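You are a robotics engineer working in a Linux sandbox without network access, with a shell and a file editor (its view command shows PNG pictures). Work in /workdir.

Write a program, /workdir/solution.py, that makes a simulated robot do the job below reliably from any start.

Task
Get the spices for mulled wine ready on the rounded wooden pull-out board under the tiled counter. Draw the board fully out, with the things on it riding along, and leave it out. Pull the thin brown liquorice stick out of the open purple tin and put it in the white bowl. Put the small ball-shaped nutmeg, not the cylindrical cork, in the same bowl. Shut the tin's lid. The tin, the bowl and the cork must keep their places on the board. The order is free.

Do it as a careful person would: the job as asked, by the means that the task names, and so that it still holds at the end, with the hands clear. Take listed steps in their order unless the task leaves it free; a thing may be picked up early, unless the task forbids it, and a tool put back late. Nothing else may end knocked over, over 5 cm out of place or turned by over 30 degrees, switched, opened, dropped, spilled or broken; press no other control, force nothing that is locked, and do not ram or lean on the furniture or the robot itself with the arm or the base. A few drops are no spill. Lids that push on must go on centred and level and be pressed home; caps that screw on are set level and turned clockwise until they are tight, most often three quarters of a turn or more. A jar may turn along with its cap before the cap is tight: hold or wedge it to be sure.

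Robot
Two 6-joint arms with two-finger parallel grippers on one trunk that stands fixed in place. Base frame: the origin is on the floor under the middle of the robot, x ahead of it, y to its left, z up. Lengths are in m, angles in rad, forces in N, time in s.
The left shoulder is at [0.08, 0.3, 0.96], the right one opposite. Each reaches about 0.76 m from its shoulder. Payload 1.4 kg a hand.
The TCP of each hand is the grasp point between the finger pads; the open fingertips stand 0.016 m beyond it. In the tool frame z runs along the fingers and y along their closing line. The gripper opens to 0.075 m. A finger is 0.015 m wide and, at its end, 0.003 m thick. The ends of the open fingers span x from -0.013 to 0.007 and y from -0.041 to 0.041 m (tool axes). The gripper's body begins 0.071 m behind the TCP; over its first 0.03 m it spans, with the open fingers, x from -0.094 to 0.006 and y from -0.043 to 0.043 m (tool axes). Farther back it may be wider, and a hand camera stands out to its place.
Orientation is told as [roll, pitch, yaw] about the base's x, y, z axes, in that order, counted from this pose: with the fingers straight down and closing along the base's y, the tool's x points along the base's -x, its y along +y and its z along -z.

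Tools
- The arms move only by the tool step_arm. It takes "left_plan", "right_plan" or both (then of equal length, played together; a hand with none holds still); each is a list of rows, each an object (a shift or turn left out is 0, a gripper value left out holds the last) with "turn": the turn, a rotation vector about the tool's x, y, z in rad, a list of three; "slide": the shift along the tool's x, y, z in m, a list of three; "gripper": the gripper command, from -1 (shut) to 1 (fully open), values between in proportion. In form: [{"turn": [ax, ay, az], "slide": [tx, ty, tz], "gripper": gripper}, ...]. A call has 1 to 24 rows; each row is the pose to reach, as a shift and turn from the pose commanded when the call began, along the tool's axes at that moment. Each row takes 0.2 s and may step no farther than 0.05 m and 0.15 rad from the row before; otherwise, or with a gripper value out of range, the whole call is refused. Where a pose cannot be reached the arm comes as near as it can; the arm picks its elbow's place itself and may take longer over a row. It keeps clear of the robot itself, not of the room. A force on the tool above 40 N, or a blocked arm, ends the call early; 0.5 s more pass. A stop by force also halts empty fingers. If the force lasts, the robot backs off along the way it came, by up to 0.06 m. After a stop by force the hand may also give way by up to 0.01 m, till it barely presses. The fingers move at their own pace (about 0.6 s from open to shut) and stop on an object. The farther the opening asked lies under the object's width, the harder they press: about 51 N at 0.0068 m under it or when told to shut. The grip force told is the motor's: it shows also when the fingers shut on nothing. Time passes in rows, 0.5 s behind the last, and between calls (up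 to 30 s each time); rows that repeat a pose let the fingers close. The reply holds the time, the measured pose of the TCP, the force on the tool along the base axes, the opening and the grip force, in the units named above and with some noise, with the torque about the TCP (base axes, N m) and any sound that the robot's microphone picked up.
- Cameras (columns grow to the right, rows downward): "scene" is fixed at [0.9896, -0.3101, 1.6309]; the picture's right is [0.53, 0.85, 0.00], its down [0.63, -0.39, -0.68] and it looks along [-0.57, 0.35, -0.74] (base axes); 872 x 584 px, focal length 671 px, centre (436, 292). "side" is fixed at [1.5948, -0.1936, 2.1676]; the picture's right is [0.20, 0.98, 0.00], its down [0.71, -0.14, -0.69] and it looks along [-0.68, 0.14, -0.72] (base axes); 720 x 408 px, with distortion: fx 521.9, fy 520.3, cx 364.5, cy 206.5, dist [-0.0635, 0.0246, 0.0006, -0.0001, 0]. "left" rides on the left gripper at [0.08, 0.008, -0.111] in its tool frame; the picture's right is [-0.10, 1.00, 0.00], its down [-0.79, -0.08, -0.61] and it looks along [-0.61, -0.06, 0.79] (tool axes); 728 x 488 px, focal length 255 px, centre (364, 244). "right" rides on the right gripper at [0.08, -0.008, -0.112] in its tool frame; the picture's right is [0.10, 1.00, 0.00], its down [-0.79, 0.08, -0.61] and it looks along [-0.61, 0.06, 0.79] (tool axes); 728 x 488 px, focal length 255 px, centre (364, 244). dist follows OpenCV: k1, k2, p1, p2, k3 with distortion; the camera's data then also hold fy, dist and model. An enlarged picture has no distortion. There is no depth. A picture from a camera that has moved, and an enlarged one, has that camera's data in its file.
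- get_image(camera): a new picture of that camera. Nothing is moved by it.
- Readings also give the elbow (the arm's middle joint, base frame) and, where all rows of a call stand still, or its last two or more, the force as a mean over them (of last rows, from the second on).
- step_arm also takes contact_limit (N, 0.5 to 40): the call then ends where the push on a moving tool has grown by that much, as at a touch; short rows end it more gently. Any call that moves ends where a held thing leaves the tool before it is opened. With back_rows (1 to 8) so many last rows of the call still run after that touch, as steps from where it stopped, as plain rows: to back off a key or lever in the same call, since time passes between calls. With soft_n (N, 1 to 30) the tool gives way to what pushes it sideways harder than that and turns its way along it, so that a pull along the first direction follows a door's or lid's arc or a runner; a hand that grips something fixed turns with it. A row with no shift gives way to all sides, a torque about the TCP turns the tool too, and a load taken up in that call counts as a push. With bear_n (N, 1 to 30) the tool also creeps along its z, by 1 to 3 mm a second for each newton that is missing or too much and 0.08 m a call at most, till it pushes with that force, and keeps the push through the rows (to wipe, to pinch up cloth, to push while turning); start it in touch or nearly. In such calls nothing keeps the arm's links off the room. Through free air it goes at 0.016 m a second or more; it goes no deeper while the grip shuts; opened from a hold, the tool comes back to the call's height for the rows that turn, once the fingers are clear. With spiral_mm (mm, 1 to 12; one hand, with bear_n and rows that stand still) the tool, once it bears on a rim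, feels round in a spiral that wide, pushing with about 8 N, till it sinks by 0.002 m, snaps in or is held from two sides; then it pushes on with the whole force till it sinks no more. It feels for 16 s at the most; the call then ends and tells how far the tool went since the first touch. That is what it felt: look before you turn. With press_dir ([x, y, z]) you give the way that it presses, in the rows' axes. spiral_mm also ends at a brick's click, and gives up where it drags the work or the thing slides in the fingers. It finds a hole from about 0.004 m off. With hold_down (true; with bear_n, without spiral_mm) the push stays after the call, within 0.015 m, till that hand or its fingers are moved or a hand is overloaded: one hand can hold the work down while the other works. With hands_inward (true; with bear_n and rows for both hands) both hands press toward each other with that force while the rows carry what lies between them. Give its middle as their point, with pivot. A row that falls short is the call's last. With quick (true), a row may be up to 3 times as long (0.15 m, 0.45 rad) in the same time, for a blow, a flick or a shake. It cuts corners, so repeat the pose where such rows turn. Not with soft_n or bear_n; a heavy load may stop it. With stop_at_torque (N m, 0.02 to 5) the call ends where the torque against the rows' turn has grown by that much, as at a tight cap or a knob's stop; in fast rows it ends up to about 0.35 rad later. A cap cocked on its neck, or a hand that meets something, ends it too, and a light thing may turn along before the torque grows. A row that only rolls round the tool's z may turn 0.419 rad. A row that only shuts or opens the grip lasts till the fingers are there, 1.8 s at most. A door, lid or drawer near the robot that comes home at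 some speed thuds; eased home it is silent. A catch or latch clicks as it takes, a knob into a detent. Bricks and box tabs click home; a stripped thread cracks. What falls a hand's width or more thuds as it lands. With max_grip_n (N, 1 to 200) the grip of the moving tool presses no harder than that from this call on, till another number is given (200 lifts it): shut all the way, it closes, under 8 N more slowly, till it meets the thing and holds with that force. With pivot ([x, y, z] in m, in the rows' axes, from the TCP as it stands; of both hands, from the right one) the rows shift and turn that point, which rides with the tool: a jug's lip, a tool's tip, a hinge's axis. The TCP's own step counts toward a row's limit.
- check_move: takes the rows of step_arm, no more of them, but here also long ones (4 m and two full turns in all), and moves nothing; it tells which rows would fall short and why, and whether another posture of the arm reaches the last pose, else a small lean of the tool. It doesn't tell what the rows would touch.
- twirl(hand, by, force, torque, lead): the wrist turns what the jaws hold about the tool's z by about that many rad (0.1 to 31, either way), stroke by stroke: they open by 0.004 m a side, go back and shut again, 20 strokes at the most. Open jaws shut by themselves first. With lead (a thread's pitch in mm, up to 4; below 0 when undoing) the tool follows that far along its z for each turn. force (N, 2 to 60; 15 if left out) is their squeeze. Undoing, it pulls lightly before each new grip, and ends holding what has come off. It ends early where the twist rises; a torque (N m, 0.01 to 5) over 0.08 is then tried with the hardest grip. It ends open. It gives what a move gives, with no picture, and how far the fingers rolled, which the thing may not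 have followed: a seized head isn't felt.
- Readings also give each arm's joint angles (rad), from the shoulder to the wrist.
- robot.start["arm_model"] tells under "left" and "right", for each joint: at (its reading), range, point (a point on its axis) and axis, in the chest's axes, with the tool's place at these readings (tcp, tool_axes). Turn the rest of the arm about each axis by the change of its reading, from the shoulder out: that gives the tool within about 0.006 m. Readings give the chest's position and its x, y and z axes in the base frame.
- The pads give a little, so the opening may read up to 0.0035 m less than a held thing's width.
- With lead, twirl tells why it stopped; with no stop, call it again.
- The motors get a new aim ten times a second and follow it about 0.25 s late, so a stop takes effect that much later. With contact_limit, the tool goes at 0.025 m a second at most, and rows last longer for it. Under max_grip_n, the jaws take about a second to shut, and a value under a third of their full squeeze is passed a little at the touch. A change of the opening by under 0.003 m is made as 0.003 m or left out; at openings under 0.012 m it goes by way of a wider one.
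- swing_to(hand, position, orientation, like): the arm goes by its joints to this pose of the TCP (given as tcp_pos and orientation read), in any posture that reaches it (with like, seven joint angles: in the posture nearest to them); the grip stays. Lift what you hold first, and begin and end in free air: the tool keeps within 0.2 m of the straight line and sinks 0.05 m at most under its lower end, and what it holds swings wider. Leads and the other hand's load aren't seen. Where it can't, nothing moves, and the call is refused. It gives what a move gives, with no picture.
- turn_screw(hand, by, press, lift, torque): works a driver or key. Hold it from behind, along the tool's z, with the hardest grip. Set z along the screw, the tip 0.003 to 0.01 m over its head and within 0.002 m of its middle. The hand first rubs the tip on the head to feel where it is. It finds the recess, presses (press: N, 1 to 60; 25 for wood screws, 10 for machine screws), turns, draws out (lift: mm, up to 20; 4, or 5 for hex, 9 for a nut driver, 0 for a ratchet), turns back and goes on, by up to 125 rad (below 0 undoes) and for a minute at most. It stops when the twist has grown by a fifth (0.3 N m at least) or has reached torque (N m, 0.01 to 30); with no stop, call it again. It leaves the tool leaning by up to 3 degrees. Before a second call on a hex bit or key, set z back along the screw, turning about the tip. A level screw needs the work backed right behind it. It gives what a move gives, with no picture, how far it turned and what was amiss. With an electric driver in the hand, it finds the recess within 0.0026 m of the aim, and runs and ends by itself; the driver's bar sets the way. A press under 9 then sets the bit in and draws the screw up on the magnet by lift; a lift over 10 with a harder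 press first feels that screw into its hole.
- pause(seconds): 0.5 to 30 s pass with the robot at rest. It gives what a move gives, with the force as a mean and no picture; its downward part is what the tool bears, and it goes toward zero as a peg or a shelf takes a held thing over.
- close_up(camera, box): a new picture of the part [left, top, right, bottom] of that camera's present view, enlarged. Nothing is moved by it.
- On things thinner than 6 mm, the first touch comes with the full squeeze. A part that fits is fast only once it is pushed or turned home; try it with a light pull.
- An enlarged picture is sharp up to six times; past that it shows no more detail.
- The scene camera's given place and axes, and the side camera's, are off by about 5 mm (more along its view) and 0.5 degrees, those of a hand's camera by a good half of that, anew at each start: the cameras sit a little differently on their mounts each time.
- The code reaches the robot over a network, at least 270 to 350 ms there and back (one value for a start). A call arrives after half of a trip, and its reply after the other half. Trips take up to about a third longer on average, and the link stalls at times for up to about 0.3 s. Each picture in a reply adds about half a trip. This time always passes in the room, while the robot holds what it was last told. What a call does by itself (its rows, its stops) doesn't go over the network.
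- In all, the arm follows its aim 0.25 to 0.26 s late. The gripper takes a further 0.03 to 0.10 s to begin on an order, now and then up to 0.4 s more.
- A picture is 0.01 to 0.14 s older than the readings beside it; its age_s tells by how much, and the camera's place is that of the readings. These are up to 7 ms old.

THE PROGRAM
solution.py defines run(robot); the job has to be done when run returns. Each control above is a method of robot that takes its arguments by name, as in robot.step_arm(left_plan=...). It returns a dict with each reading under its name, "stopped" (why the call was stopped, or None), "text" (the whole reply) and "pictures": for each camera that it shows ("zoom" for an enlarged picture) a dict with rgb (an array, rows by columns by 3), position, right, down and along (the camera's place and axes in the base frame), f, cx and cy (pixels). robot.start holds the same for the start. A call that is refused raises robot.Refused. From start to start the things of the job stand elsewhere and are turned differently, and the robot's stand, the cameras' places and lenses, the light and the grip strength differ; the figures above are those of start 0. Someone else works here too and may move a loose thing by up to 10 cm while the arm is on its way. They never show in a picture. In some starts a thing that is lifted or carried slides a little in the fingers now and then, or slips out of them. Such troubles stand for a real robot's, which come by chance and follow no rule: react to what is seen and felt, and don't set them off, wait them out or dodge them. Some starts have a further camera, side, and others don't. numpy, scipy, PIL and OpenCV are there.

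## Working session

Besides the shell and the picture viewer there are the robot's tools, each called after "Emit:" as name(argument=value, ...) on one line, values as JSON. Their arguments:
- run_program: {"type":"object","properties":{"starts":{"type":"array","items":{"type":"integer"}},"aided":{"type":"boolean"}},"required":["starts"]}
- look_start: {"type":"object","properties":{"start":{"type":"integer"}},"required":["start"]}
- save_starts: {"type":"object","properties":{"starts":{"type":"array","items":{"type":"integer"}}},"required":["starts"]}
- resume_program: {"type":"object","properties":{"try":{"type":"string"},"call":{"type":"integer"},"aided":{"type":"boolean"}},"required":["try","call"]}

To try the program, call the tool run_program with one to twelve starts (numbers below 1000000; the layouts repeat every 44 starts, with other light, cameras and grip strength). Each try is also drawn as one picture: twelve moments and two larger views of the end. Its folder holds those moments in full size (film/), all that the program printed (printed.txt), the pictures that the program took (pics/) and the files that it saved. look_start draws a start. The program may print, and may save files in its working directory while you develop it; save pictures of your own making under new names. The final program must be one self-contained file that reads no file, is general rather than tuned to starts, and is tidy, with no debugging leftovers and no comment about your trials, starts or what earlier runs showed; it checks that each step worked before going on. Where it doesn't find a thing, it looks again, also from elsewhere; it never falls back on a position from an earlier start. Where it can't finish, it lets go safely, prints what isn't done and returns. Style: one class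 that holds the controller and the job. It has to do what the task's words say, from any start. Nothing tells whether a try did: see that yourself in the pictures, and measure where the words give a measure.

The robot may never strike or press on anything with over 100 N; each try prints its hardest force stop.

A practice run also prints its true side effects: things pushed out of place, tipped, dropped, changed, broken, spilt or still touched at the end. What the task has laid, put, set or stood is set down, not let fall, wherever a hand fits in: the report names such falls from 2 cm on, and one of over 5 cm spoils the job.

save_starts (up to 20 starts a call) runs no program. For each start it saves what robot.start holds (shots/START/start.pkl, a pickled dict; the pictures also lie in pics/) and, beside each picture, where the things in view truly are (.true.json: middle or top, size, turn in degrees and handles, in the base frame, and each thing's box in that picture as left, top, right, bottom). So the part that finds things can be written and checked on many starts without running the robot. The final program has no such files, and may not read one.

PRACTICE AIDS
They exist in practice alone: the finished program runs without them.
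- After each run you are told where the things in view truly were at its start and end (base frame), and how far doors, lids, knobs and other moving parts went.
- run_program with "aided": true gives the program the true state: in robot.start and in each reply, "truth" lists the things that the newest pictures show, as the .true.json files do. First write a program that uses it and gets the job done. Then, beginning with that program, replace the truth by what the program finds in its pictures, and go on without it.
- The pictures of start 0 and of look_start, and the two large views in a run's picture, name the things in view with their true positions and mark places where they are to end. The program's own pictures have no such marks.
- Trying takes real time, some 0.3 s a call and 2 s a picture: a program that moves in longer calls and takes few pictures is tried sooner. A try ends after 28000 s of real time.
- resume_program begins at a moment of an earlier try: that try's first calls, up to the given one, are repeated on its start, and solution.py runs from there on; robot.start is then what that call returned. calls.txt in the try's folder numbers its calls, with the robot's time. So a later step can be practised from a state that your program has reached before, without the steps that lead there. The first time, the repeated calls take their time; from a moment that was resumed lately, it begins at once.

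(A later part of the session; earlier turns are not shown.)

```bash
cd /workdir; sed -n 1,420p dev/n/job.py
```

```text
"""Gets the spices for mulled wine ready on the pull-out board.

The scene camera places models of the counter, the board, the tin and the bowl. Each hand's camera is matched
to the same models, which tells how the arm's joints differ from their readings. All grips and paths are then
chosen by reach and by clearance from these models. Poses are 4 x 4 matrices; lengths are in m, angles in rad.
"""
from itertools import product

import cv2
import numpy as np
from numpy.linalg import inv, norm
from scipy.ndimage import map_coordinates
from scipy.spatial import ConvexHull
from scipy.spatial.transform import Rotation

X, Y, Z = np.eye(3)
HANDS, VESSELS = ("right", "left"), ("tin", "bowl")
JOINTS = [0, 1, 3, 4, 5, 6]
PARKED, REACHING = np.array([[-0.55, -0.1, 1.9, 1.1, 1.57, 0.0], [0.3, 0.6, 1.6, 0.3, 1.4, 0.0]])
ELBOW_STRAIGHT, ELBOW_BENT = 0.28, 0.8
JOINT_RESERVE = np.array([0.04, 0.04, 0.16, 0.04, 0.15, 0.04])
JOINT_DOUBT = np.r_[np.radians([1.2, 1.5, 1.5, 3, 2, 2]), 0.008, 0.008, 0.004]
JOINT_PLAY = np.r_[np.radians([0.15, 0.15, 0.15, 0.4, 0.4, 0.5]), 0, 0, 0]

# Sections through the hand, in tool axes: z, least x, greatest x, and the thickness or the half width.
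FINGER = [(0.016, -0.003, 0.004, 0.004), (-0.015, -0.025, 0.006, 0.0086), (-0.052, -0.049, 0.006, 0.024),
          (-0.071, -0.092, 0.006, 0.024)]
HAND_BLOCKS = [[(-0.071, -0.094, 0.006, 0.044), (-0.105, -0.094, 0.006, 0.044)],
               [(-0.105, -0.074, -0.014, 0.03), (-0.19, -0.074, -0.014, 0.03)],
               [(-0.106, -0.014, 0.065, 0.01), (-0.126, -0.014, 0.065, 0.01)],
               [(-0.1, 0.065, 0.1, 0.022), (-0.135, 0.065, 0.1, 0.022)]]
LINK_RADIUS, FULLY_OPEN = 0.05, 0.075

# The furniture and the vessels. Their frames lie in the board's top, with x toward the board's front.
BOARD_TOP, BOARD_THICKNESS, BOARD_FRONT = 0.8, 0.028, np.array([0.277, 0.315])
BOARD_OUT = 0.18
COUNTER_HEIGHTS = (0.05, 0.1)
TIN_HALF, TIN_HEIGHT, TIN_FLOOR = np.array([0.055, 0.07]), 0.064, 0.004
HINGE, LID_THICKNESS, LID_OPEN = np.array([0.056, 0, 0.066]), 0.004, np.radians(110)
CLASP = np.array([[-0.066, -0.009, 0.002], [-0.066, 0.009, 0.002]])
BOWL_PROFILE = [(0.035, 0), (0.048, 0.012), (0.064, 0.03), (0.071, 0.046), (0.075, 0.061)]
BOWL_RADIUS, BOWL_HEIGHT, BOWL_DEPTH = 0.073, 0.061, 0.057
BOWL_PINCH, BOWL_FLARE = np.array([0.071, 0, 0.053]), 0.3

# The loose things as capsules along their frame's x: half length and radius; then the opening that takes them.
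CAPSULES = {"stick": (0.0375, 0.005), "nutmeg": (0.001, 0.0105), "cork": (0.011, 0.0115)}
OPENINGS = {"stick": 0.026, "nutmeg": 0.046, "bowl": 0.032}
TILTS = np.radians([0, 7, 14, 21, 28, 34, 39, 43, 46, 48, 50, 57])

PURPLE, GREY, WOOD, WHITE, TILED = range(5)
HUES = {"tin": PURPLE, "bowl": WHITE, "board": WOOD, "counter": TILED}
# The ways in which a surface may outshine a brown thing on it, as weights of log red, green and blue.
BACKDROPS = {"tin": [(2.5, -9, 7)], "bowl": [(0, 0, 2.5)], "board": [(4.5, 0, 0), (1.5, 6, -7.5)]}
# The evidence that a thing needs on each surface, and how much less will do where it is known to lie.
NEEDED = {"stick": {"tin": 0.35, "bowl": 0.3, "board": 0.48}, "nutmeg": {"tin": 0.52, "bowl": 0.3, "board": 0.45},
          "cork": {"board": 0.35}}
KNOWN = 0.13


def pose(place=(0, 0, 0), axes=np.eye(3)):
    place = np.asarray(place, float)
    frame = np.zeros(np.broadcast_shapes(place.shape[:-1], axes.shape[:-2]) + (4, 4))
    frame[..., :3, :3], frame[..., :3, 3], frame[..., 3, 3] = axes, place, 1
    return frame


def turn(axis, angle):
    vector = np.asarray(angle, float)[..., None] * axis
    return pose(axes=Rotation.from_rotvec(vector.reshape(-1, 3)).as_matrix().reshape(vector.shape + (3,)))


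def turn_vector(frame):
    return Rotation.from_matrix(frame[..., :3, :3].reshape(-1, 3, 3)).as_rotvec().reshape(frame.shape[:-2] + (3,))


def pointing(heading, tilt, lean=0.0):
    """Tool axes with the fingers tilted from straight down toward a heading, the camera behind them."""
    return turn(Z, heading) @ turn(Y, np.pi - np.asarray(tilt)) @ turn(X, lean)


def apply(frame, points):
    return points @ frame[..., :3, :3].swapaxes(-1, -2) + frame[..., None, :3, 3]


def unit(vector):
    return vector / (norm(vector, axis=-1, keepdims=True) + 1e-12)


def least_step(slopes, miss):
    """The damped least-squares step that makes up for a miss."""
    return np.linalg.solve(slopes @ slopes.swapaxes(-1, -2) + 1e-4 * np.eye(6), slopes @ miss[..., None])[..., 0]


def strain(joints):
    """How near an arm is to a stretched elbow or a straight wrist, where its friction reads as a large force."""
    return np.maximum(ELBOW_BENT - joints[..., 2], 0) + np.maximum(0.4 - np.sin(joints[..., 4]), 0)


def grid(*values):
    """All combinations of the values, one to a row."""
    return np.stack(np.meshgrid(*values, indexing="ij"), -1).reshape(-1, len(values)).astype(float)


def resample(path, strides, count):
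    """A path with steps of these lengths, cut anew into so many even steps."""
    run = np.append(0, np.cumsum(strides))
    return np.stack([np.interp(np.linspace(0, run[-1], count + 1), run, values) for values in path.T], 1)


def lathe(profile, count=36):
    """Points on the rings (radius, height) of a round thing."""
    angle = np.linspace(0, 2 * np.pi, count, endpoint=False)
    return np.vstack([np.c_[r * np.cos(angle), r * np.sin(angle), np.full(count, z)] for r, z in profile])


def rounded_box(half, heights, radius=0.0065):
    corners = grid((-1, 1), (-1, 1), heights) * np.append(half - radius, 1)
    return (corners[:, None] + lathe([(radius, 0)], 8)).reshape(-1, 3)


def swell(points, radius):
    """Points round a ball at each of these points."""
    return (points[:, None] + radius * lathe([(0.6, -0.8), (1, 0), (0.6, 0.8)], 8)).reshape(-1, 3)


def box_distance(points, centre, half):
    beyond = np.abs(points - centre) - half
    return norm(np.maximum(beyond, 0), axis=-1) + np.minimum(beyond.max(-1), 0)


def hull_distance(points, corners):
    """At least how far points are from a convex part."""
    planes = np.unique(ConvexHull(corners).equations.round(6), axis=0)
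    return np.maximum.reduce([points @ plane[:3] + plane[3] for plane in planes])


def border(half, height):
    """Points round a level rectangle."""
    share = np.linspace(-1, 1, 15)
    return np.vstack([grid(share, (-1, 1), [1]), grid((-1, 1), share, [1])]) * [*half, height]


def skin(corners, spacing):
    """Points all over a block that is given by its eight corners."""
    corners = corners.reshape(2, 2, 2, 3)
    for axis in range(3):
        length = norm(np.diff(corners, axis=axis), axis=-1).max()
        share = np.linspace(0, 1, int(length / spacing) + 2)
        corners = np.moveaxis(np.tensordot(np.c_[1 - share, share], corners, (1, axis)), 0, axis)
    outer = np.ones(corners.shape[:3], bool)
    outer[1:-1, 1:-1, 1:-1] = False
    return corners[outer]


def finger_blocks(opening):
    return [np.array([(x, side * (opening / 2 + y), z) for z, x0, x1, thick in FINGER[k:k + 2]
                      for x in (x0, x1) for y in (0, thick)]) for k in range(3) for side in (1, -1)]


def hand_blocks():
    return [np.array([(x, y, z) for z, x0, x1, half in block for x in (x0, x1) for y in (-half, half)])
            for block in HAND_BLOCKS]


def make_view(picture):
    """A picture as its camera, its log colours and a map for each hue."""
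    logs = np.log(cv2.GaussianBlur(picture["rgb"].astype(np.float32), (0, 0), 0.8) + 12)
    red, green, blue = np.moveaxis(logs, -1, 0)
    purple = np.clip(np.minimum(red + blue - 2 * green, 2 * (red - green) + 0.1), -0.1, 0.6)
    wood = np.maximum(green - blue, 0)
    axes = np.stack([picture[key] for key in ("right", "down", "along")], 1)
    return {"frame": pose(picture["position"], axes), "f": picture["f"], "logs": logs, "matched": True,
            "centre": np.array([picture["cx"], picture["cy"]]) - 0.5, "clear": np.ones(red.shape, bool),
            "hues": np.stack([purple, np.minimum(blue - red, 0), wood, blue / 2, blue / 8 - 0.7 * wood])}


def project(view, points):
    local = (points - view["frame"][:3, 3]) @ view["frame"][:3, :3]
    return local[..., :2] / np.maximum(local[..., 2:], 0.005) * view["f"] + view["centre"]


def sample(image, pixels, layer=None):
    where = [pixels[..., 1], pixels[..., 0]]
    if layer is not None:
        where.insert(0, np.broadcast_to(layer, pixels.shape[:-1]))
    return map_coordinates(image, where, order=0 if image.dtype == bool else 1)


def cover(view, parts, grow=0):
    """The pixels that these convex parts cover."""
    mask = np.zeros(view["clear"].shape, np.uint8)
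    for part in parts:
        part = part[(part - view["frame"][:3, 3]) @ view["frame"][:3, 2] > 0.005]
        if len(part) > 2:
            cv2.fillConvexPoly(mask, cv2.convexHull(np.round(project(view, part)).astype(np.int32)), 1)
    return cv2.dilate(mask, np.ones((2 * grow + 1,) * 2, np.uint8)) > 0


def outline(view, parts, hues, others=()):
    """Points on the outline of convex parts, their outward normals in the picture, and their hues."""
    found, middle = [], np.array(view["clear"].shape[::-1]) / 2
    for k, (part, hue) in enumerate(zip(parts, hues)):
        pixels = project(view, part)
        ring = cv2.convexHull(pixels.astype(np.float32), returnPoints=False)[:, 0]
        ring = np.append(ring, ring[0])
        sides = np.diff(pixels[ring], axis=0)
        run = np.append(0, np.cumsum(norm(sides, axis=1)))
        marks = np.arange(0, run[-1], 5)
        points = np.stack([np.interp(marks, run, values) for values in part[ring].T], 1)
        normals = unit(sides[np.searchsorted(run, marks, "right") - 1, ::-1] * [1, -1])
        at = project(view, points)
        keep = ~sample(cover(view, [*parts[:k], *parts[k + 1:], *others], 2), at)
        keep &= (np.abs(at - middle) < middle + 60).all(1)
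        found.append((points[keep], normals[keep], np.full(keep.sum(), hue)))
    return [np.concatenate(column) for column in zip(*found)]


def contrast(view, pixels, normals, hues, reach):
    """By how much the hue drops across these edge points, and which of them are in sight."""
    inner, outer = pixels - reach * normals, pixels + reach * normals
    seen = sample(view["clear"], inner) & sample(view["clear"], outer)
    return (sample(view["hues"], inner, hues) - sample(view["hues"], outer, hues)) * seen, seen


class Job:
    """The controller of both arms, and the job."""

    def __init__(self, robot):
        self.robot, self.state = robot, robot.start
        self.random = np.random.default_rng(0)
        self.chest = pose(self.state["chest position"], np.transpose(self.state["chest axes"]))
        self.fixed_cameras = [name for name in ("scene", "side") if name in robot.start["pictures"]]
        self.camera_shift = {name: np.zeros(3) for name in robot.start["pictures"]}
        self.error = {hand: np.zeros(9) for hand in HANDS}
        self.doubt = {hand: np.diag(JOINT_DOUBT ** 2) for hand in HANDS}
        self.frames = {}
        self.places = {}
        self.things = {}
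        self.whereabouts = {"stick": "tin", "nutmeg": "board", "cork": "board"}
        self.laid = {}  # For each thing that has been lifted: where it was then set down, if it was.
        self.relays = {"stick": 0, "nutmeg": 0}
        self.lid = LID_OPEN
        self.drawn = None
        self.held = None
        self.working = None

    # Kinematics

    def joints(self, hand):
        return np.array(self.state[hand + "_joint angles"])[JOINTS]

    def opening(self, hand):
        return self.state[hand + "_gripper_width"]

    def chain(self, hand, joints, corrected=True):
        """The tool's pose, and a point on each joint's axis with that axis."""
        model, error = self.robot.start["arm_model"][hand], self.error[hand] * corrected
        frame = np.broadcast_to(pose(error[6:]) @ self.chest, joints.shape[:-1] + (4, 4))
        points, axes = [], []
        for k, index in enumerate(JOINTS):
            point, axis = np.array(model["point"][index]), unit(np.array(model["axis"][index]))
            points.append(frame[..., :3, :3] @ point + frame[..., :3, 3])
            axes.append(frame[..., :3, :3] @ axis)
            frame = frame @ pose(point) @ turn(axis, joints[..., k] + error[k] - model["at"][index]) @ pose(-point)
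        return frame @ pose(model["tcp"], np.transpose(model["tool_axes"])), np.stack(points, -2), np.stack(axes, -2)

    def tool(self, hand):
        return self.chain(hand, self.joints(hand))[0]

    def base(self, hand):
        return self.chain(hand, PARKED)[1][0]

    def limits(self, hand):
        low, high = np.array(self.robot.start["arm_model"][hand]["range"])[JOINTS].T
        low[2] = ELBOW_STRAIGHT
        return low, high

    def solve(self, hand, tools, guess):
        """The joint angles that come nearest to tool poses, and what they have to spare (below 0: out of reach)."""
        low, high = self.limits(hand)
        joints = np.broadcast_to(guess, tools.shape[:-2] + (6,))
        for _ in range(16):
            tool, points, axes = self.chain(hand, joints)
            miss = np.concatenate([(tools - tool)[..., :3, 3], 0.2 * turn_vector(tools @ tool.swapaxes(-1, -2))], -1)
            if np.abs(miss).max() < 1e-4:
                break
            slopes = np.concatenate([np.cross(axes, tool[..., None, :3, 3] - points), 0.2 * axes], -1)
            step = least_step(slopes, miss)
            stuck = np.where(step < 0, joints <= low, joints >= high)
            step = least_step(slopes * ~stuck[..., None], miss)
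            joints = np.clip(joints + step / np.maximum(2 * np.abs(step).max(-1, keepdims=True), 1), low, high)
        slack = (np.minimum(joints - low, high - joints) - JOINT_RESERVE).min(-1)
        return joints, np.where(norm(miss, axis=-1) < 1e-3, slack, -1)

    # The models of the room and of the arms

    def lid_frame(self):
        return self.frames["tin"] @ pose(HINGE) @ turn(Y, self.lid) @ pose(-TIN_HALF[0] * X)

    def parts(self, *names):
        """The convex parts of those named things that have been found; an open lid comes last."""
        board = lathe([(1, 0), (1, -BOARD_THICKNESS)], 72) * np.append(BOARD_FRONT, 1)
        height = TIN_HEIGHT if self.lid else HINGE[2] + LID_THICKNESS
        shapes = {"tin": rounded_box(TIN_HALF, (0, height)), "bowl": lathe(BOWL_PROFILE),
                  "board": np.vstack([board[board[:, 0] >= 0], board[board[:, 0] >= 0] * [0, 1, 1] - 0.15 * X]),
                  "counter": grid((-0.3, 0), np.linspace(-0.5, 0.5, 11), COUNTER_HEIGHTS)}
        parts = [apply(self.frames[name], shapes[name]) for name in names if name in self.frames]
        if "tin" in names and "tin" in self.frames and self.lid:
            parts.append(apply(self.lid_frame(), rounded_box(TIN_HALF, (0, LID_THICKNESS))))
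        return parts

    def arm_parts(self, hand):
        tool, points, _ = self.chain(hand, self.joints(hand))
        links = [swell(points[k:k + 2], LINK_RADIUS) for k in range(1, 5)]
        return [apply(tool, block) for block in finger_blocks(self.opening(hand)) + hand_blocks()], links

    def inside_edge(self, points):
        """How far points lie within the board's edge, seen from above."""
        local = apply(inv(self.frames["board"]), points)[..., :2]
        return (1 - norm(np.maximum(local, [0, -np.inf]) / BOARD_FRONT, axis=-1)) * BOARD_FRONT.mean()

    def thing_distance(self, name, points):
        half, radius = CAPSULES[name]
        return box_distance(apply(inv(self.things[name]), points), 0, half * X) - radius

    def distance(self, points):
        """How far points are from the nearest obstacle."""
        tin, bowl, counter = (apply(inv(self.frames[name]), points) for name in ("tin", "bowl", "counter"))
        lid = apply(inv(self.lid_frame()), points)
        across, above = norm(bowl[..., :2], axis=-1), bowl[..., 2] - BOWL_HEIGHT
        gaps = [np.maximum(box_distance(tin, 0, [*TIN_HALF + 0.002, TIN_HEIGHT]),
                           -box_distance(tin, (TIN_FLOOR + 1) * Z, [*TIN_HALF - 0.002, 1])),
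                box_distance(lid, LID_THICKNESS / 2 * Z, [*TIN_HALF, LID_THICKNESS / 2]),
                np.where(above > 0, np.hypot(across - BOWL_RADIUS, above),
                         np.abs(np.hypot(across / BOWL_RADIUS, above / BOWL_DEPTH) - 1) * 0.065) - 0.003,
                np.maximum(-self.inside_edge(points), np.abs(tin[..., 2] + BOARD_THICKNESS / 2) - BOARD_THICKNESS / 2),
                box_distance(counter, [-1, 0, -1], [1, 2, 1 + COUNTER_HEIGHTS[1]]),
                box_distance(points - self.chest[:3, 3], [0, 0, -0.5], [0.14, 0.44, 0.425])]
        return np.min(gaps + [self.thing_distance(name, points) for name in self.things], axis=0)

    def rims(self):
        """Points on the edges that may poke into the hand, and their radii."""
        rims = [(apply(self.frames["tin"], border(TIN_HALF, TIN_HEIGHT - 0.001)), 0.001),
                (apply(self.lid_frame(), np.vstack([border(TIN_HALF, LID_THICKNESS / 2), CLASP])), LID_THICKNESS / 2),
                (apply(self.frames["bowl"], lathe([(BOWL_RADIUS, BOWL_HEIGHT - 0.002)], 40)), 0.003)]
        rims += [(apply(frame, self.spine(name)), CAPSULES[name][1]) for name, frame in self.things.items()]
        return np.vstack([points for points, _ in rims]), np.hstack([[radius] * len(points) for points, radius in rims])

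    def clearance(self, hand, joints, opening, touching=False):
        """How far the arm stays from all obstacles. When touching, the fingertips and their load don't count."""
        blocks = (finger_blocks(opening) + hand_blocks())[2 * touching:]
        tool, pivots, _ = self.chain(hand, joints)
        rims, radii = self.rims()
        rims, share = apply(inv(tool), rims), np.linspace(0.3, 1, 6)[:, None]
        elbow, wrist, knuckle = np.split(pivots[..., 2:5, :], 3, -2)
        forearm = np.concatenate([elbow + share * (wrist - elbow), knuckle], -2)
        gaps = [self.distance(apply(tool, np.vstack([skin(block, 0.04) for block in blocks]))),
                self.distance(forearm) - LINK_RADIUS, *(hull_distance(rims, block) - radii for block in blocks)]
        if self.held and not touching:
            name, grasp = self.held
            gaps.append(self.distance(apply(tool @ grasp, self.spine(name))) - CAPSULES[name][1])
        return np.min([gap.min(-1) for gap in gaps], axis=0)

    @staticmethod
    def spine(name):
        return np.outer(np.linspace(-1, 1, 9), CAPSULES[name][0] * X)

    def rest_height(self, name, where, frames):
        """The height of a thing's middle when it lies there."""
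        half, radius = CAPSULES[name]
        if where == "bowl":
            ends = apply(inv(self.frames["bowl"]) @ frames, self.spine(name))
            across = np.minimum(norm(ends[..., :2], axis=-1).max(-1) / (BOWL_RADIUS - 0.003 - radius), 1)
            return BOARD_TOP + BOWL_HEIGHT - (BOWL_DEPTH - 0.003 - radius) * np.sqrt(1 - across ** 2)
        if where == "tin":
            return BOARD_TOP + radius + (TIN_FLOOR if self.lid > 0.5 else HINGE[2] + LID_THICKNESS)
        return BOARD_TOP + radius + half * (name == "cork")

    # Planning

    def choose(self, hand, routes, bonus, opening, enough=0.015, touching=True, least=0.0):
        """The best of these routes (rows of tool poses): its merit and its index.

        A route must be in reach and have the least clearance; more than enough brings no further merit.
        """
        best, order = (-np.inf, None), np.argsort(-bonus, kind="stable")
        for start in range(0, len(order), 150):
            some = order[start:start + 150]
            if best[0] > bonus[some[0]] + enough:
                break
            joints, slack = self.solve(hand, routes[some, 0], REACHING)
            some, joints = some[slack > 0], joints[slack > 0]
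            if len(some):
                joints, slack = self.solve(hand, routes[some], joints[:, None])
                reached = slack.min(1) > 0
                some, joints, slack = some[reached], joints[reached], slack.min(1)[reached]
            if len(some):
                gap = self.clearance(hand, joints, opening, touching).min(1)
                merit = bonus[some] + np.minimum(gap, enough) + 3 * np.minimum(gap - 0.006, 0)
                merit -= 0.015 * np.maximum(0.15 - slack, 0) + 1.5 * enough * strain(joints).max(1)
                merit[gap <= least] = -np.inf
                best = max(best, (merit.max(), some[merit.argmax()]), key=lambda choice: choice[0])
        return best

    def choose_hand(self, routes, bonus, opening):
        """The hand that does best on one of these routes, and that route's index, or None."""
        plans = {hand: self.choose(hand, routes, bonus - 0.01 * (hand == "left"), opening) for hand in HANDS}
        hand = max(HANDS, key=lambda arm: plans[arm][0])
        return hand, plans[hand][1]

    @staticmethod
    def from_above(tools, lift):
        """Routes down to these poses, a little aslant along the fingers."""
        upward = Z - 0.25 * tools[:, None, :3, 2] * [1, 1, 0]
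        return pose(upward * lift * np.array([[1], [0.6], [0.3], [0]])) @ tools[:, None]

    def plan_grasp(self, hand, name, frame, where, tilts):
        """The merit of the best way down to a thing, and that route."""
        if name == "stick":
            headings, leans, along = np.add.outer([0, np.pi], [-0.25, 0, 0.25]).ravel(), range(-3, 4), range(-2, 3)
```

```bash
cd /workdir; sed -n 420,850p dev/n/job.py
```

```text
            headings, leans, along = np.add.outer([0, np.pi], [-0.25, 0, 0.25]).ravel(), range(-3, 4), range(-2, 3)
        else:
            headings, leans, along = np.arange(24) * np.pi / 12, range(-1, 2), [0]
        heading, tilt, lean, along = (grid(headings, tilts, leans, along) * [1, 1, 0.14, 0.01]).T
        tools = frame @ pose(np.outer(along, X)) @ pointing(heading, tilt, lean) @ pose([0.004, 0, -0.008])
        tips = apply(tools, np.vstack(finger_blocks(OPENINGS[name])[:2]))[..., 2].min(1)
        tools[:, 2, 3] += frame[2, 3] - CAPSULES[name][1] - tips
        bonus = -0.008 * np.abs(tilt - 0.35) - 0.016 * np.abs(lean) - 0.1 * np.abs(along)
        bonus -= 0.012 * np.abs(np.sin(heading)) * (name == "stick")
        routes = self.from_above(tools, 0.08 if where == "tin" else 0.06)
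        merit, k = self.choose(hand, routes, bonus, OPENINGS[name], least=-0.01)
        return merit, None if k is None else routes[k]

    def set_downs(self, name, frame, tool, where, spots):
        """Ways to set a thing down at these spots: its frames there, the tool's routes, and how plain each is."""
        pitches = (-0.2, 0, 0.2) if name == "stick" else np.linspace(-0.6, 0.6, 7)
        index, yaw, pitch = grid(range(len(spots)), np.linspace(-np.pi, np.pi, 24, endpoint=False), pitches).T
        level = pose(spots[index.astype(int)]) @ turn(Z, yaw)
        frames = level @ pose(axes=frame[:3, :3])
        frames[:, 2, 3] = self.rest_height(name, where, frames)
        level[:, 2, 3] = frames[:, 2, 3] + 0.004 + CAPSULES[name][0] * np.abs(pitch)
        tools = level @ turn(tool[:3, 1], pitch) @ pose(-frame[:3, 3]) @ tool
        bonus = -0.001 * np.abs(yaw) - (0.025 if name == "stick" else 0.003) * np.abs(pitch)
        return frames, self.from_above(tools, 0.06), bonus

    def plan_into_bowl(self, hand, name, frame, tool):
        centre = self.frames["bowl"][:3, 3]
        spots = centre + np.vstack([0 * X, lathe([(0.018, 0)], 8)])
        frames, routes, bonus = self.set_downs(name, frame, tool, "bowl", spots)
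        bonus -= 0.1 * norm((frames[:, :3, 3] - centre)[:, :2], axis=1)
        for other in set(self.things) - {name}:
            gap = self.thing_distance(other, apply(frames, self.spine(name))).min(1) - CAPSULES[name][1]
            bonus += np.minimum(gap - 0.006, 0)
        merit, k = self.choose(hand, routes, bonus, 2 * CAPSULES[name][1] + 0.012)
        return (merit, None, None) if k is None else (merit, routes[k], frames[k])

    def prospect(self, hand, name, frame, where, urge):
        """The merit of a hand's best grip on a thing, and its route.

        A grip that doesn't lead on to the bowl loses urge; a bowl that is far off needs well tilted fingers.
        """
        plans = []
        for tilts in (TILTS, TILTS[TILTS > 0.55]):
            merit, route = self.plan_grasp(hand, name, frame, where, tilts)
            stranded = route is not None and self.plan_into_bowl(hand, name, frame, route[-1])[0] < 0.004
            plans.append((merit - urge * stranded, route))
            if not stranded:
                break
        return max(plans, key=lambda plan: plan[0])

    def plan_relay(self, hand, name, frame, tool):
        """A free spot on the board where this hand can set a thing down, best one from which it gets to the bowl."""
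        spots = apply(self.frames["board"], grid(np.arange(-0.12, 0.26, 0.02), np.arange(-0.28, 0.28, 0.02), [0.025]))
        hands = sorted(HANDS, key=lambda arm: norm(self.base(arm) - self.frames["bowl"][:3, 3]))
        urge = 0.012 * (1 + self.relays[name]) ** 2
        reach = norm((spots - self.base(hand))[:, :2], axis=1)
        spots = spots[(self.distance(spots) > 0.024) & (self.inside_edge(spots) > 0.035) & (reach < 0.68)]
        spots = spots[box_distance(apply(inv(self.frames["tin"]), spots), 0, [*TIN_HALF, 1]) > 0]
        spots = spots[norm(spots - self.frames["bowl"][:3, 3], axis=1) > BOWL_RADIUS + 0.02]
        frames, routes, bonus = self.set_downs(name, frame, tool, "board", spots)
        spines = apply(frames, self.spine(name))
        bonus -= np.interp(self.inside_edge(spines).min(1), (0, 0.02, 0.05), (0.01 + urge, 0.009, 0))
        bonus += np.minimum(np.min([self.distance(spines + rise * Z) for rise in (0.015, 0.055)], (0, 2)) - 0.02, 0)
        bonus -= np.interp(norm((frames[:, :3, 3] - self.base(hands[0]))[:, :2], axis=1), (0.5, 0.68), (0, 0.8 * urge))
        best = (-np.inf, None, None)
        for _ in range(8):
            merit, k = self.choose(hand, routes, bonus, OPENINGS[name], 0.02)
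            if k is None or merit < best[0]:
                break
            lid, self.lid, onward = self.lid, 0.0, -0.04 - urge
            for arm in hands:
                if onward < 0.01:
                    onward = max(onward, self.prospect(arm, name, frames[k], "board", urge)[0])
            self.lid = lid
            merit += min(onward - 0.01, 0)
            best = max(best, (merit, routes[k], frames[k]), key=lambda choice: choice[0])
            far = norm(apply(frames, self.spine(name)) - spines[k], axis=-1).max(1) > 0.04
            frames, routes, bonus, spines = frames[far], routes[far], bonus[far], spines[far]
        return best

    # Motion

    def strides(self, hand, paths):
        """The length of each step along paths of joint angles, in which turns and the joints' own ways count."""
        tools = self.chain(hand, paths)[0]
        steps = inv(tools[..., :-1, :, :]) @ tools[..., 1:, :, :]
        return np.maximum.reduce([norm(steps[..., :3, 3], axis=-1), 0.25 * norm(turn_vector(steps), axis=-1),
                                  0.25 * np.abs(np.diff(paths, axis=-2)).max(-1)])

    def subdivide(self, hand, path, pace):
        """The way from the arm's present joint angles along a path, in even steps no longer than pace."""
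        path = resample(np.vstack([self.joints(hand), path]), np.ones(len(path)), 8 * len(path) + 32)
        strides = self.strides(hand, path)
        return resample(path, strides, int(strides.sum() / pace) + 1)

    def play(self, hand, path, pace):
        """Moves the arm along a path in short stretches, each of which makes up for the lag of the one before.

        It goes on after a stop that the arm's strain accounts for.
        """
        path, stops = self.subdivide(hand, path, pace)[1:], 0
        while len(path):
            count = int(np.ceil(len(path) / np.ceil(len(path) / 8)))
            tools = self.chain(hand, self.subdivide(hand, path[:count], pace)[:25], False)[0]
            moves = inv(tools[0]) @ tools[1:]
            self.step(hand, [{"slide": move[:3, 3].tolist(), "turn": turn_vector(move).tolist()} for move in moves])
            if self.state["stopped"]:
                stops += 1
                if stops > 2 or strain(self.joints(hand)) < 0.1:
                    raise RuntimeError(f"the {hand} arm was stopped: {self.state['stopped']}")
                count = np.argmin(norm(path[:count] - self.joints(hand), axis=1))
            path = path[count:]

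    def step(self, hand, rows, **options):
        self.state = self.robot.step_arm(**{hand + "_plan": rows}, **options)

    def grip(self, hand, opening, force=200):
        for _ in range(3):
            self.step(hand, [{"gripper": 2 * opening / FULLY_OPEN - 1}], max_grip_n=force)
            if not self.state["stopped"]:
                return
        raise RuntimeError(f"the {hand} fingers were stopped: {self.state['stopped']}")

    def slide(self, hand, *tools, pace=0.012):
        """Moves the tool through these poses in straight lines."""
        path = [self.tool(hand)]
        for tool in tools:
            move = inv(path[-1]) @ tool
            share = np.linspace(0, 1, int(norm(move[:3, 3]) / 0.02) + 2)[1:]
            path.extend(path[-1] @ pose(np.outer(share, move[:3, 3])) @ turn(turn_vector(move), share))
        path = np.array(path[1:])
        joints = self.solve(hand, path, self.joints(hand))[0]
        if norm((self.chain(hand, joints)[0] - path)[:, :3, 3], axis=1).max() > 0.02:
            raise RuntimeError(f"the {hand} arm doesn't reach that far")
        self.play(hand, joints, pace)

    def press(self, hand, force):
        """Lets the tool sink till it bears on what is under it."""
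        self.step(hand, [{"slide": [0, 0, 0]}] * 10, bear_n=force, press_dir=(-self.tool(hand)[2, :3]).tolist())

    def settle(self, hand, tool, within=0.002):
        """Makes up for the arm's lag till the tool is at this pose; its height counts less."""
        for _ in range(3):
            now = self.tool(hand)
            if norm((tool - now)[:3, 3] * [1, 1, 0.4]) < within and norm(turn_vector(inv(now) @ tool)) < 0.03:
                break
            self.slide(hand, tool)

    def creep(self, hand, start, end):
        """Takes the tool along a line in short steps, each of which makes up for the lag of the one before."""
        way = (end - start)[:3, 3]
        self.settle(hand, start, 0.003)
        for share in np.linspace(0, 1, int(norm(way) / 0.012) + 2)[1:]:
            self.slide(hand, pose(share * way) @ start)

    def travel(self, hand, goal):
        """Takes the arm to these joint angles on a short curve that keeps clear; a load stays over the board."""
        start, share = self.joints(hand), np.linspace(0, 1, 41)[:, None]
        line = start + share * (goal - start)
        bends = np.hstack([3 * share * (1 - share) ** 2, 3 * share ** 2 * (1 - share)])
        margin = 0.045 if self.error[hand].any() else 0.06
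        low, high = self.limits(hand)
        best = np.zeros((2, 6))
        for spread in (0,) + (0.4, 0.3, 0.2, 0.14, 0.1, 0.07, 0.05, 0.03) * 4:
            noise = spread * self.random.normal(size=(40 if spread else 1, 2, 6)) * [0.7, 1, 1.3, 1.5, 1, 0.7]
            tries = best + noise * (self.random.random(noise.shape) < 0.6)
            tries[0] = best
            curves = np.clip(line + bends @ tries, low, high)
            strides = self.strides(hand, curves)
            paths = np.array([resample(curve, lengths, 28) for curve, lengths in zip(curves, strides)])
            gaps, places = self.clearance(hand, paths, self.opening(hand)), self.chain(hand, paths)[0][..., :3, 3]
            toll = 1 + 20 * np.maximum(1 - gaps / margin, 0) ** 2 + 500 * np.maximum(0.01 - gaps, 0) + 5 * strain(paths)
            if self.held:
                toll += 20 * np.maximum(0.04 - self.inside_edge(places), 0)
            cost = toll.mean(1) * strides.sum(1) + 0.5 * norm(np.diff(places, axis=1), axis=2).sum(1)
            k = np.argmin(cost + 0.01 * norm(tries, axis=2).sum(1))
            best, gap, ends = tries[k], gaps[k].min(), gaps[k, [0, -1]].min()
            if gap >= margin if spread == 0 else spread == 0.03 and gap > 0.9 * min(margin, ends):
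                break
        path = self.subdivide(hand, curves[k, 1:], 0.008)
        if self.clearance(hand, path, self.opening(hand)).min() < min(0.01, ends - 0.002):
            raise RuntimeError(f"no clear path for the {hand} arm")
        self.play(hand, path[1:], 0.014 if self.held else 0.028)
        if norm((self.tool(hand) - self.chain(hand, goal)[0])[:3, 3]) > 0.035:
            raise RuntimeError(f"the {hand} arm is held up")

    def approach(self, hand, tool):
        """Brings the tool to a pose in free air, after the other arm has made room."""
        if self.working != hand:
            self.park()
        self.working = hand
        goal, slack = self.solve(hand, tool, REACHING)
        if slack < -0.02:
            raise RuntimeError(f"the {hand} hand can't get there")
        self.travel(hand, goal)
        self.settle(hand, tool, 0.004)

    def park(self):
        if self.working:
            self.travel(self.working, PARKED)
        self.working = None

    # Seeing

    def align(self, view, edges, twists, spread):
        """Moves an outline along twists till it lies on the picture's edges.

        Gives the shift along each twist, its covariance, and how many points lie on an edge and are in sight.
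        """
        points, normals, hues = edges
        motion = twists[:, :3] + np.cross(twists[:, 3:], points[:, None])
        stiffness, root = inv(spread), np.linalg.cholesky(spread)

        def pixels(shifts):
            return project(view, points + np.tensordot(shifts, motion, (-1, 1)))

        shift = np.zeros(len(twists))
        for scale, reach in ((1, 14), (0.7, 12), (0.4, 9), (0.2, 6), (0.1, 4)):
            tries = np.vstack([shift, 0 * shift, shift + scale * self.random.normal(size=(400, len(shift))) @ root.T])
            merit = np.clip(contrast(view, pixels(tries), normals, hues, reach)[0], -0.1, 0.35).sum(1)
            shift = tries[np.argmax(merit - 0.1 * (tries @ stiffness * tries).sum(1))]
        for reach in (10, 6, 4, 3, 2, 2):
            at, offsets = pixels(shift), np.arange(-2 * reach, 2 * reach + 1)
            slopes = ((pixels(shift + 1e-4 * np.eye(len(shift))) - at) * normals).sum(-1) / 1e-4
            drop, seen = contrast(view, at + offsets[:, None, None] * normals, normals, hues, 1.5 + reach / 4)
            weight, seen = np.maximum(drop, 0) ** 3, seen[2 * reach]
            peak = offsets[(weight * np.exp(-0.5 * (offsets / reach) ** 2)[:, None]).argmax(0)]
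            weight *= np.abs(offsets[:, None] - peak) <= 3
            miss = offsets @ weight / (weight.sum(0) + 1e-9)
            trust = np.minimum(weight.max(0) / 0.25 ** 3, 1) * seen
            for _ in range(5):
                pull = slopes * trust / (1 + (2 * miss / reach) ** 2) ** 2 / (3 * reach)
                firmness = pull @ slopes.T + stiffness
                change = np.linalg.solve(firmness, pull @ miss - stiffness @ shift)
                shift, miss = shift + change, miss - change @ slopes
        return shift, inv(firmness), ((np.abs(miss) < 2.5) & (trust > 0.2)).sum(), max(seen.sum(), 60)

    def edges(self, view, *names):
        """The outline of the named things, where no other thing hides it."""
        parts = [(part, HUES[name]) for name in names for part in self.parts(name)]
        away = {name: norm((frame - view["frame"])[:2, 3]) for name, frame in self.frames.items() if name in VESSELS}
        others = [name for name in away if name not in names and away[name] < away.get(names[0], np.inf)]
        if "counter" in self.frames and "counter" not in names:
            if "board" in names or (inv(self.frames["counter"]) @ view["frame"])[0, 3] < 0:
                others.append("counter")
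        edges = outline(view, *zip(*parts), self.parts(*others))
        if names[0] in ("board", "counter"):
            front = apply(inv(self.frames[names[0]]), edges[0])[:, 0] > (0.02 if names[0] == "board" else -0.001)
            edges = [column[front] for column in edges]
        return edges

    def fit(self, view, name, guesses, spread, least=0.45):
        """Finds where a modelled thing stands, starting from each guess; spread is in its x, y and yaw."""
        known, fits = dict(self.frames), []
        for guess in guesses:
            self.frames[name] = guess
            twists = np.array([[*guess[:3, 0], 0, 0, 0], [*guess[:3, 1], 0, 0, 0], [*np.cross(guess[:3, 3], Z), *Z]])
            (x, y, yaw), _, hits, seen = self.align(view, self.edges(view, name), twists, np.diag(spread) ** 2)
            fits.append((hits, hits > least * seen, guess @ pose([x, y, 0]) @ turn(Z, yaw)))
        _, found, frame = max(fits, key=lambda fit: fit[:2])
        self.frames = {**known, name: frame} if found else known
        return found

    def seek(self, view, name):
        """Looks for a vessel round its old place, for it may have been moved."""
        guesses = self.frames[name] @ pose(np.vstack([0 * X, lathe([(0.04, 0), (0.08, 0)], 8)]))
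        if name == "tin":
            guesses = (guesses[:, None] @ turn(Z, [0, -0.45, 0.45])).reshape(-1, 4, 4)
        return self.fit(view, name, guesses, (0.02, 0.02, 0.15 if name == "tin" else 0.001), 0.55)

    def picture(self, camera, around=None):
        """A view from a camera where it is believed to be; a fixed one is enlarged round the given points."""
        if camera in HANDS or around is None:
            view = make_view(self.robot.get_image(camera=camera)["pictures"][camera])
        else:
            whole = make_view(self.robot.start["pictures"][camera])
            pixels, size = project(whole, around), whole["clear"].shape[::-1]
            low, high = np.clip([pixels.min(0) - 10, pixels.max(0) + 10], 0, size)
            half = max(*(high - low) / size, 0.2) * np.array(size) / 2
            middle = np.clip((low + high) / 2, half, size - half)
            box = [int(value) for value in (*(middle - half), *(middle + half))]
            view = make_view(self.robot.close_up(camera=camera, box=box)["pictures"]["zoom"])
        view["frame"] = view["frame"] @ pose(self.camera_shift[camera])
        if camera in HANDS:
            view["frame"] = self.tool(camera) @ inv(self.chain(camera, self.joints(camera), False)[0]) @ view["frame"]
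        for hand in HANDS:
            blocks, links = self.arm_parts(hand)
            own = [*blocks[:4], np.vstack(blocks[4:7])]
            view["clear"] &= ~(cover(view, own, 3) if hand == camera else cover(view, blocks + links, 8))
        return view

    def look(self, camera, around=None):
        """A view that agrees with the models, or None. The scene camera moves the models, the others follow."""
        view = self.picture(camera, np.vstack(self.parts("tin", "bowl")) if around is None else around)
        if camera == "scene":
            for name, yaw in (("tin", 0.05), ("bowl", 0.001)):
                if not self.fit(view, name, [self.frames[name]], (0.012, 0.012, yaw), 0.55):
                    self.seek(view, name)
            return view
        if camera in HANDS:
            before, points, axes = self.chain(camera, self.joints(camera))
            twists = -np.vstack([np.c_[np.cross(points, axes), axes], np.eye(6)[:3]])
            spread = self.doubt[camera] + np.diag(JOINT_PLAY ** 2)
        else:
            twists, spread = -np.c_[view["frame"][:3, :3].T, np.zeros((3, 3))], 0.02 ** 2 * np.eye(3)
        shift, doubt, hits, seen = self.align(view, self.edges(view, "tin", "bowl"), twists, spread)
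        view["matched"] = hits > 0.55 * seen
        if view["matched"] and camera in HANDS:
            self.error[camera], self.doubt[camera] = self.error[camera] + shift, doubt
            view["frame"] = self.tool(camera) @ inv(before) @ view["frame"]
        elif view["matched"]:
            self.camera_shift[camera] += shift
            view["frame"] = view["frame"] @ pose(shift)
        return view if view["matched"] or camera in HANDS else None

    def peer(self, hand, target, side=0.0):
        """Takes a hand's camera to where it sees a point well."""
        toward = target - self.base(hand)
        swing, tilt, away = grid(np.linspace(-1.2, 1.2, 13), np.linspace(0.3, 1.1, 9), np.linspace(0.13, 0.25, 5)).T
        axes = pointing(np.arctan2(toward[1], toward[0]) + swing, tilt)
        tools = pose(target) @ axes @ pose(-0.02 * X - np.outer(away, Z))
        bonus = -0.02 * np.abs(swing - side) - 0.02 * np.abs(tilt - 0.55) - 0.1 * away
        k = self.choose(hand, tools[:, None], bonus, self.opening(hand), 0.055, False)[1]
        if k is None:
            raise RuntimeError(f"the {hand} hand finds no place to look from")
        self.approach(hand, tools[k])

    def calibrate(self, hand):
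        """Before a hand starts to work, it looks at the tin till its views match the models."""
        count = 2 if not self.error[hand].any() else int(self.working != hand)
        for side in (0.0, 0.5, -0.5, 0.25, -0.25, 0.8):
            if count:
                self.peer(hand, self.frames["tin"][:3, 3] + 0.04 * Z, side)
                count -= self.look(hand)["matched"]
        if count:
            self.park()
            self.look("scene")
            raise RuntimeError(f"the {hand} camera doesn't make out the tin")
        if "nutmeg" not in self.things:
            self.spot("nutmeg", [hand])

    def centre_camera(self, hand):
        """Finds from the fingers in its picture how a hand's camera sits on its mount."""
        view = make_view(self.robot.start["pictures"][hand])
        tool = self.chain(hand, self.joints(hand), False)[0]
        edges = outline(view, [apply(tool, block) for block in finger_blocks(self.opening(hand))[:4]], [GREY] * 4)
        sides = apply(inv(tool), edges[0])[:, 2] > FINGER[2][0] + 0.002
        twists, spread = -np.c_[view["frame"][:3, :3].T, np.zeros((3, 3))], np.diag([0.003, 0.003, 0.005]) ** 2
        shift, _, hits, seen = self.align(view, [column[sides] for column in edges], twists, spread)
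        self.camera_shift[hand] = shift * (hits > 0.2 * seen)

    def surface(self, view, where, name):
        """The pixels in which the tin's floor or lid, the bowl's inside or the board could show this thing."""
        shown, _, *lid = self.parts(where, "tin")
        hiding = self.parts("tin", "bowl", "counter") if where == "board" else lid
        hiding.append(swell(apply(self.lid_frame(), CLASP), 0.008))
        top = shown[:, 2].max()
        hidden = ~cover(view, [shown[shown[:, 2] > top - 0.001]]) | cover(view, hiding)
        for other, frame in self.things.items():
            if other != name and self.whereabouts[other] == where:
                halo = CAPSULES[other][1] * (3.5 if where == "board" else 1.3)
                hidden |= cover(view, [swell(apply(frame, self.spine(other)), halo)])
        if where == "board":
            hidden |= view["hues"][PURPLE] > 0.25
        above = view["frame"][2, 3] > top + 0.015
        return view["clear"] & (cv2.dilate(np.uint8(hidden), np.ones((5, 5))) == 0) & above

    @staticmethod
    def evidence(view, shades, surface, frames, half, radius):
        """How sharply a ball's or a rod's outline shows at each of these frames: -0.4 to 0.6, 0 where hidden."""
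        ends = (np.arange(12 if radius > 0.008 else 4) + 0.5) * np.pi / (6 if radius > 0.008 else 2)
        sides = grid(np.linspace(-1, 1, int(half / 0.0025) + 2)[1:-1], (-np.pi / 2, np.pi / 2))
        along, angle = np.vstack([np.c_[np.sign(np.cos(ends)), ends], sides]).T[:, None, :, None]
        centre, axis = frames[:, None, :3, 3], frames[:, None, :3, 0]
        ray = unit(centre - view["frame"][:3, 3])
        across = unit(np.cross(axis, ray))
        lengthwise, sidewise = np.cos(angle) * np.cross(ray, across), np.sin(angle) * across
        if half > radius / 2:
            squash = np.abs((ray * axis).sum(-1, keepdims=True))
            rim = centre + (half + radius) * along * axis + radius * (squash * lengthwise + sidewise)
        else:
            rim = centre + radius * (lengthwise + sidewise)
        pixels = np.linspace(*(project(view, rim + off * (lengthwise + sidewise)) for off in (-0.005, 0.005)), 6)
        profiles = np.array([sample(shade, pixels) for shade in shades])
        steps = profiles[:, 2:] - profiles[:, :-2] - 0.35 * np.maximum(profiles[:, -1:] - profiles[:, :1], 0)
        steps = np.clip(steps, 0, 1).max(0) * np.array([0.85, 1, 1, 0.85])[:, None, None]
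        return ((steps.max(0) - 0.4) * sample(surface, pixels[[0, -2]]).all(0)).mean(1)

    def search(self, view, name, where, near=None):
        """The best evidence for a thing on one surface, or close to a frame there, and its frame."""
        half, radius = CAPSULES[name]
        if near is not None:
            spots = near[:3, 3] + grid(*[np.arange(-0.015, 0.016, 0.003)] * 2, [0])
        elif where == "board":
            spots = apply(self.frames["board"], grid(np.arange(-0.15, 0.28, 0.004), np.arange(-0.32, 0.32, 0.004), [0]))
            spots = spots[(self.inside_edge(spots) > 0) & (apply(inv(self.frames["counter"]), spots)[:, 0] > 0.02)]
        else:
            reach = TIN_HALF - radius if where == "tin" else (0.03, 0.03)
            spots = apply(self.frames[where], grid(*(np.arange(-r, r, 0.003) for r in reach), [0]))
        shades = [view["logs"] @ np.float32(cue) for cue in BACKDROPS[where]]
        surface = self.surface(view, where, name)

        def rate(tries, half):
            frames = pose(tries[:, :3]) @ turn(Z, tries[:, 3]) @ turn(Y, np.pi / 2 * (name == "cork"))
            frames[:, 2, 3] = self.rest_height(name, where, frames)
            return self.evidence(view, shades, surface, frames, half, radius), frames

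        spots = np.c_[spots, np.zeros(len(spots))]
        spots = spots[np.argsort(-rate(spots, 0.0 if name == "stick" else half)[0])[:300]]
        tries = np.vstack([spots + [0, 0, 0, k * np.pi / 20] for k in range(20 if name == "stick" else 1)])
        best = tries[np.argmax(rate(tries, half)[0])]
        for scale in (1, 1, 0.5):
            steps = scale * self.random.normal(size=(400, 4)) * [0.002 + half / 4, 0.002, 0, 0.06 * (name == "stick")]
            tries = best + steps @ turn(Z, best[3]).T
            best = tries[np.argsort(-rate(tries, half)[0])[:25]].mean(0)
        score, frames = rate(best[None], half)
        return score[0], frames[0]

    def recognise(self, view, name, lenience=0.0):
        """Tells whether a thing shows in a view. Its place is noted, or forgotten if that is seen to be empty."""
        searches, in_sight = [], 1
        if name in self.things:
            known, where = self.things[name], self.whereabouts[name]
            pixels = project(view, swell(apply(known, self.spine(name)), 1.3 * CAPSULES[name][1]))
            in_sight = sample(self.surface(view, where, name), pixels).mean()
            searches.append((where, known, (NEEDED[name][where] - KNOWN) * max(in_sight, 0.7)))
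        if in_sight > 0.5:
            lifted = name in self.laid
            less = {"tin": KNOWN * (name == "stick" and not lifted), "bowl": 0, "board": lenience}
            searches += [(where, None, needed - less[where]) for where, needed in NEEDED[name].items()
                         if where != "bowl" or lifted]
```

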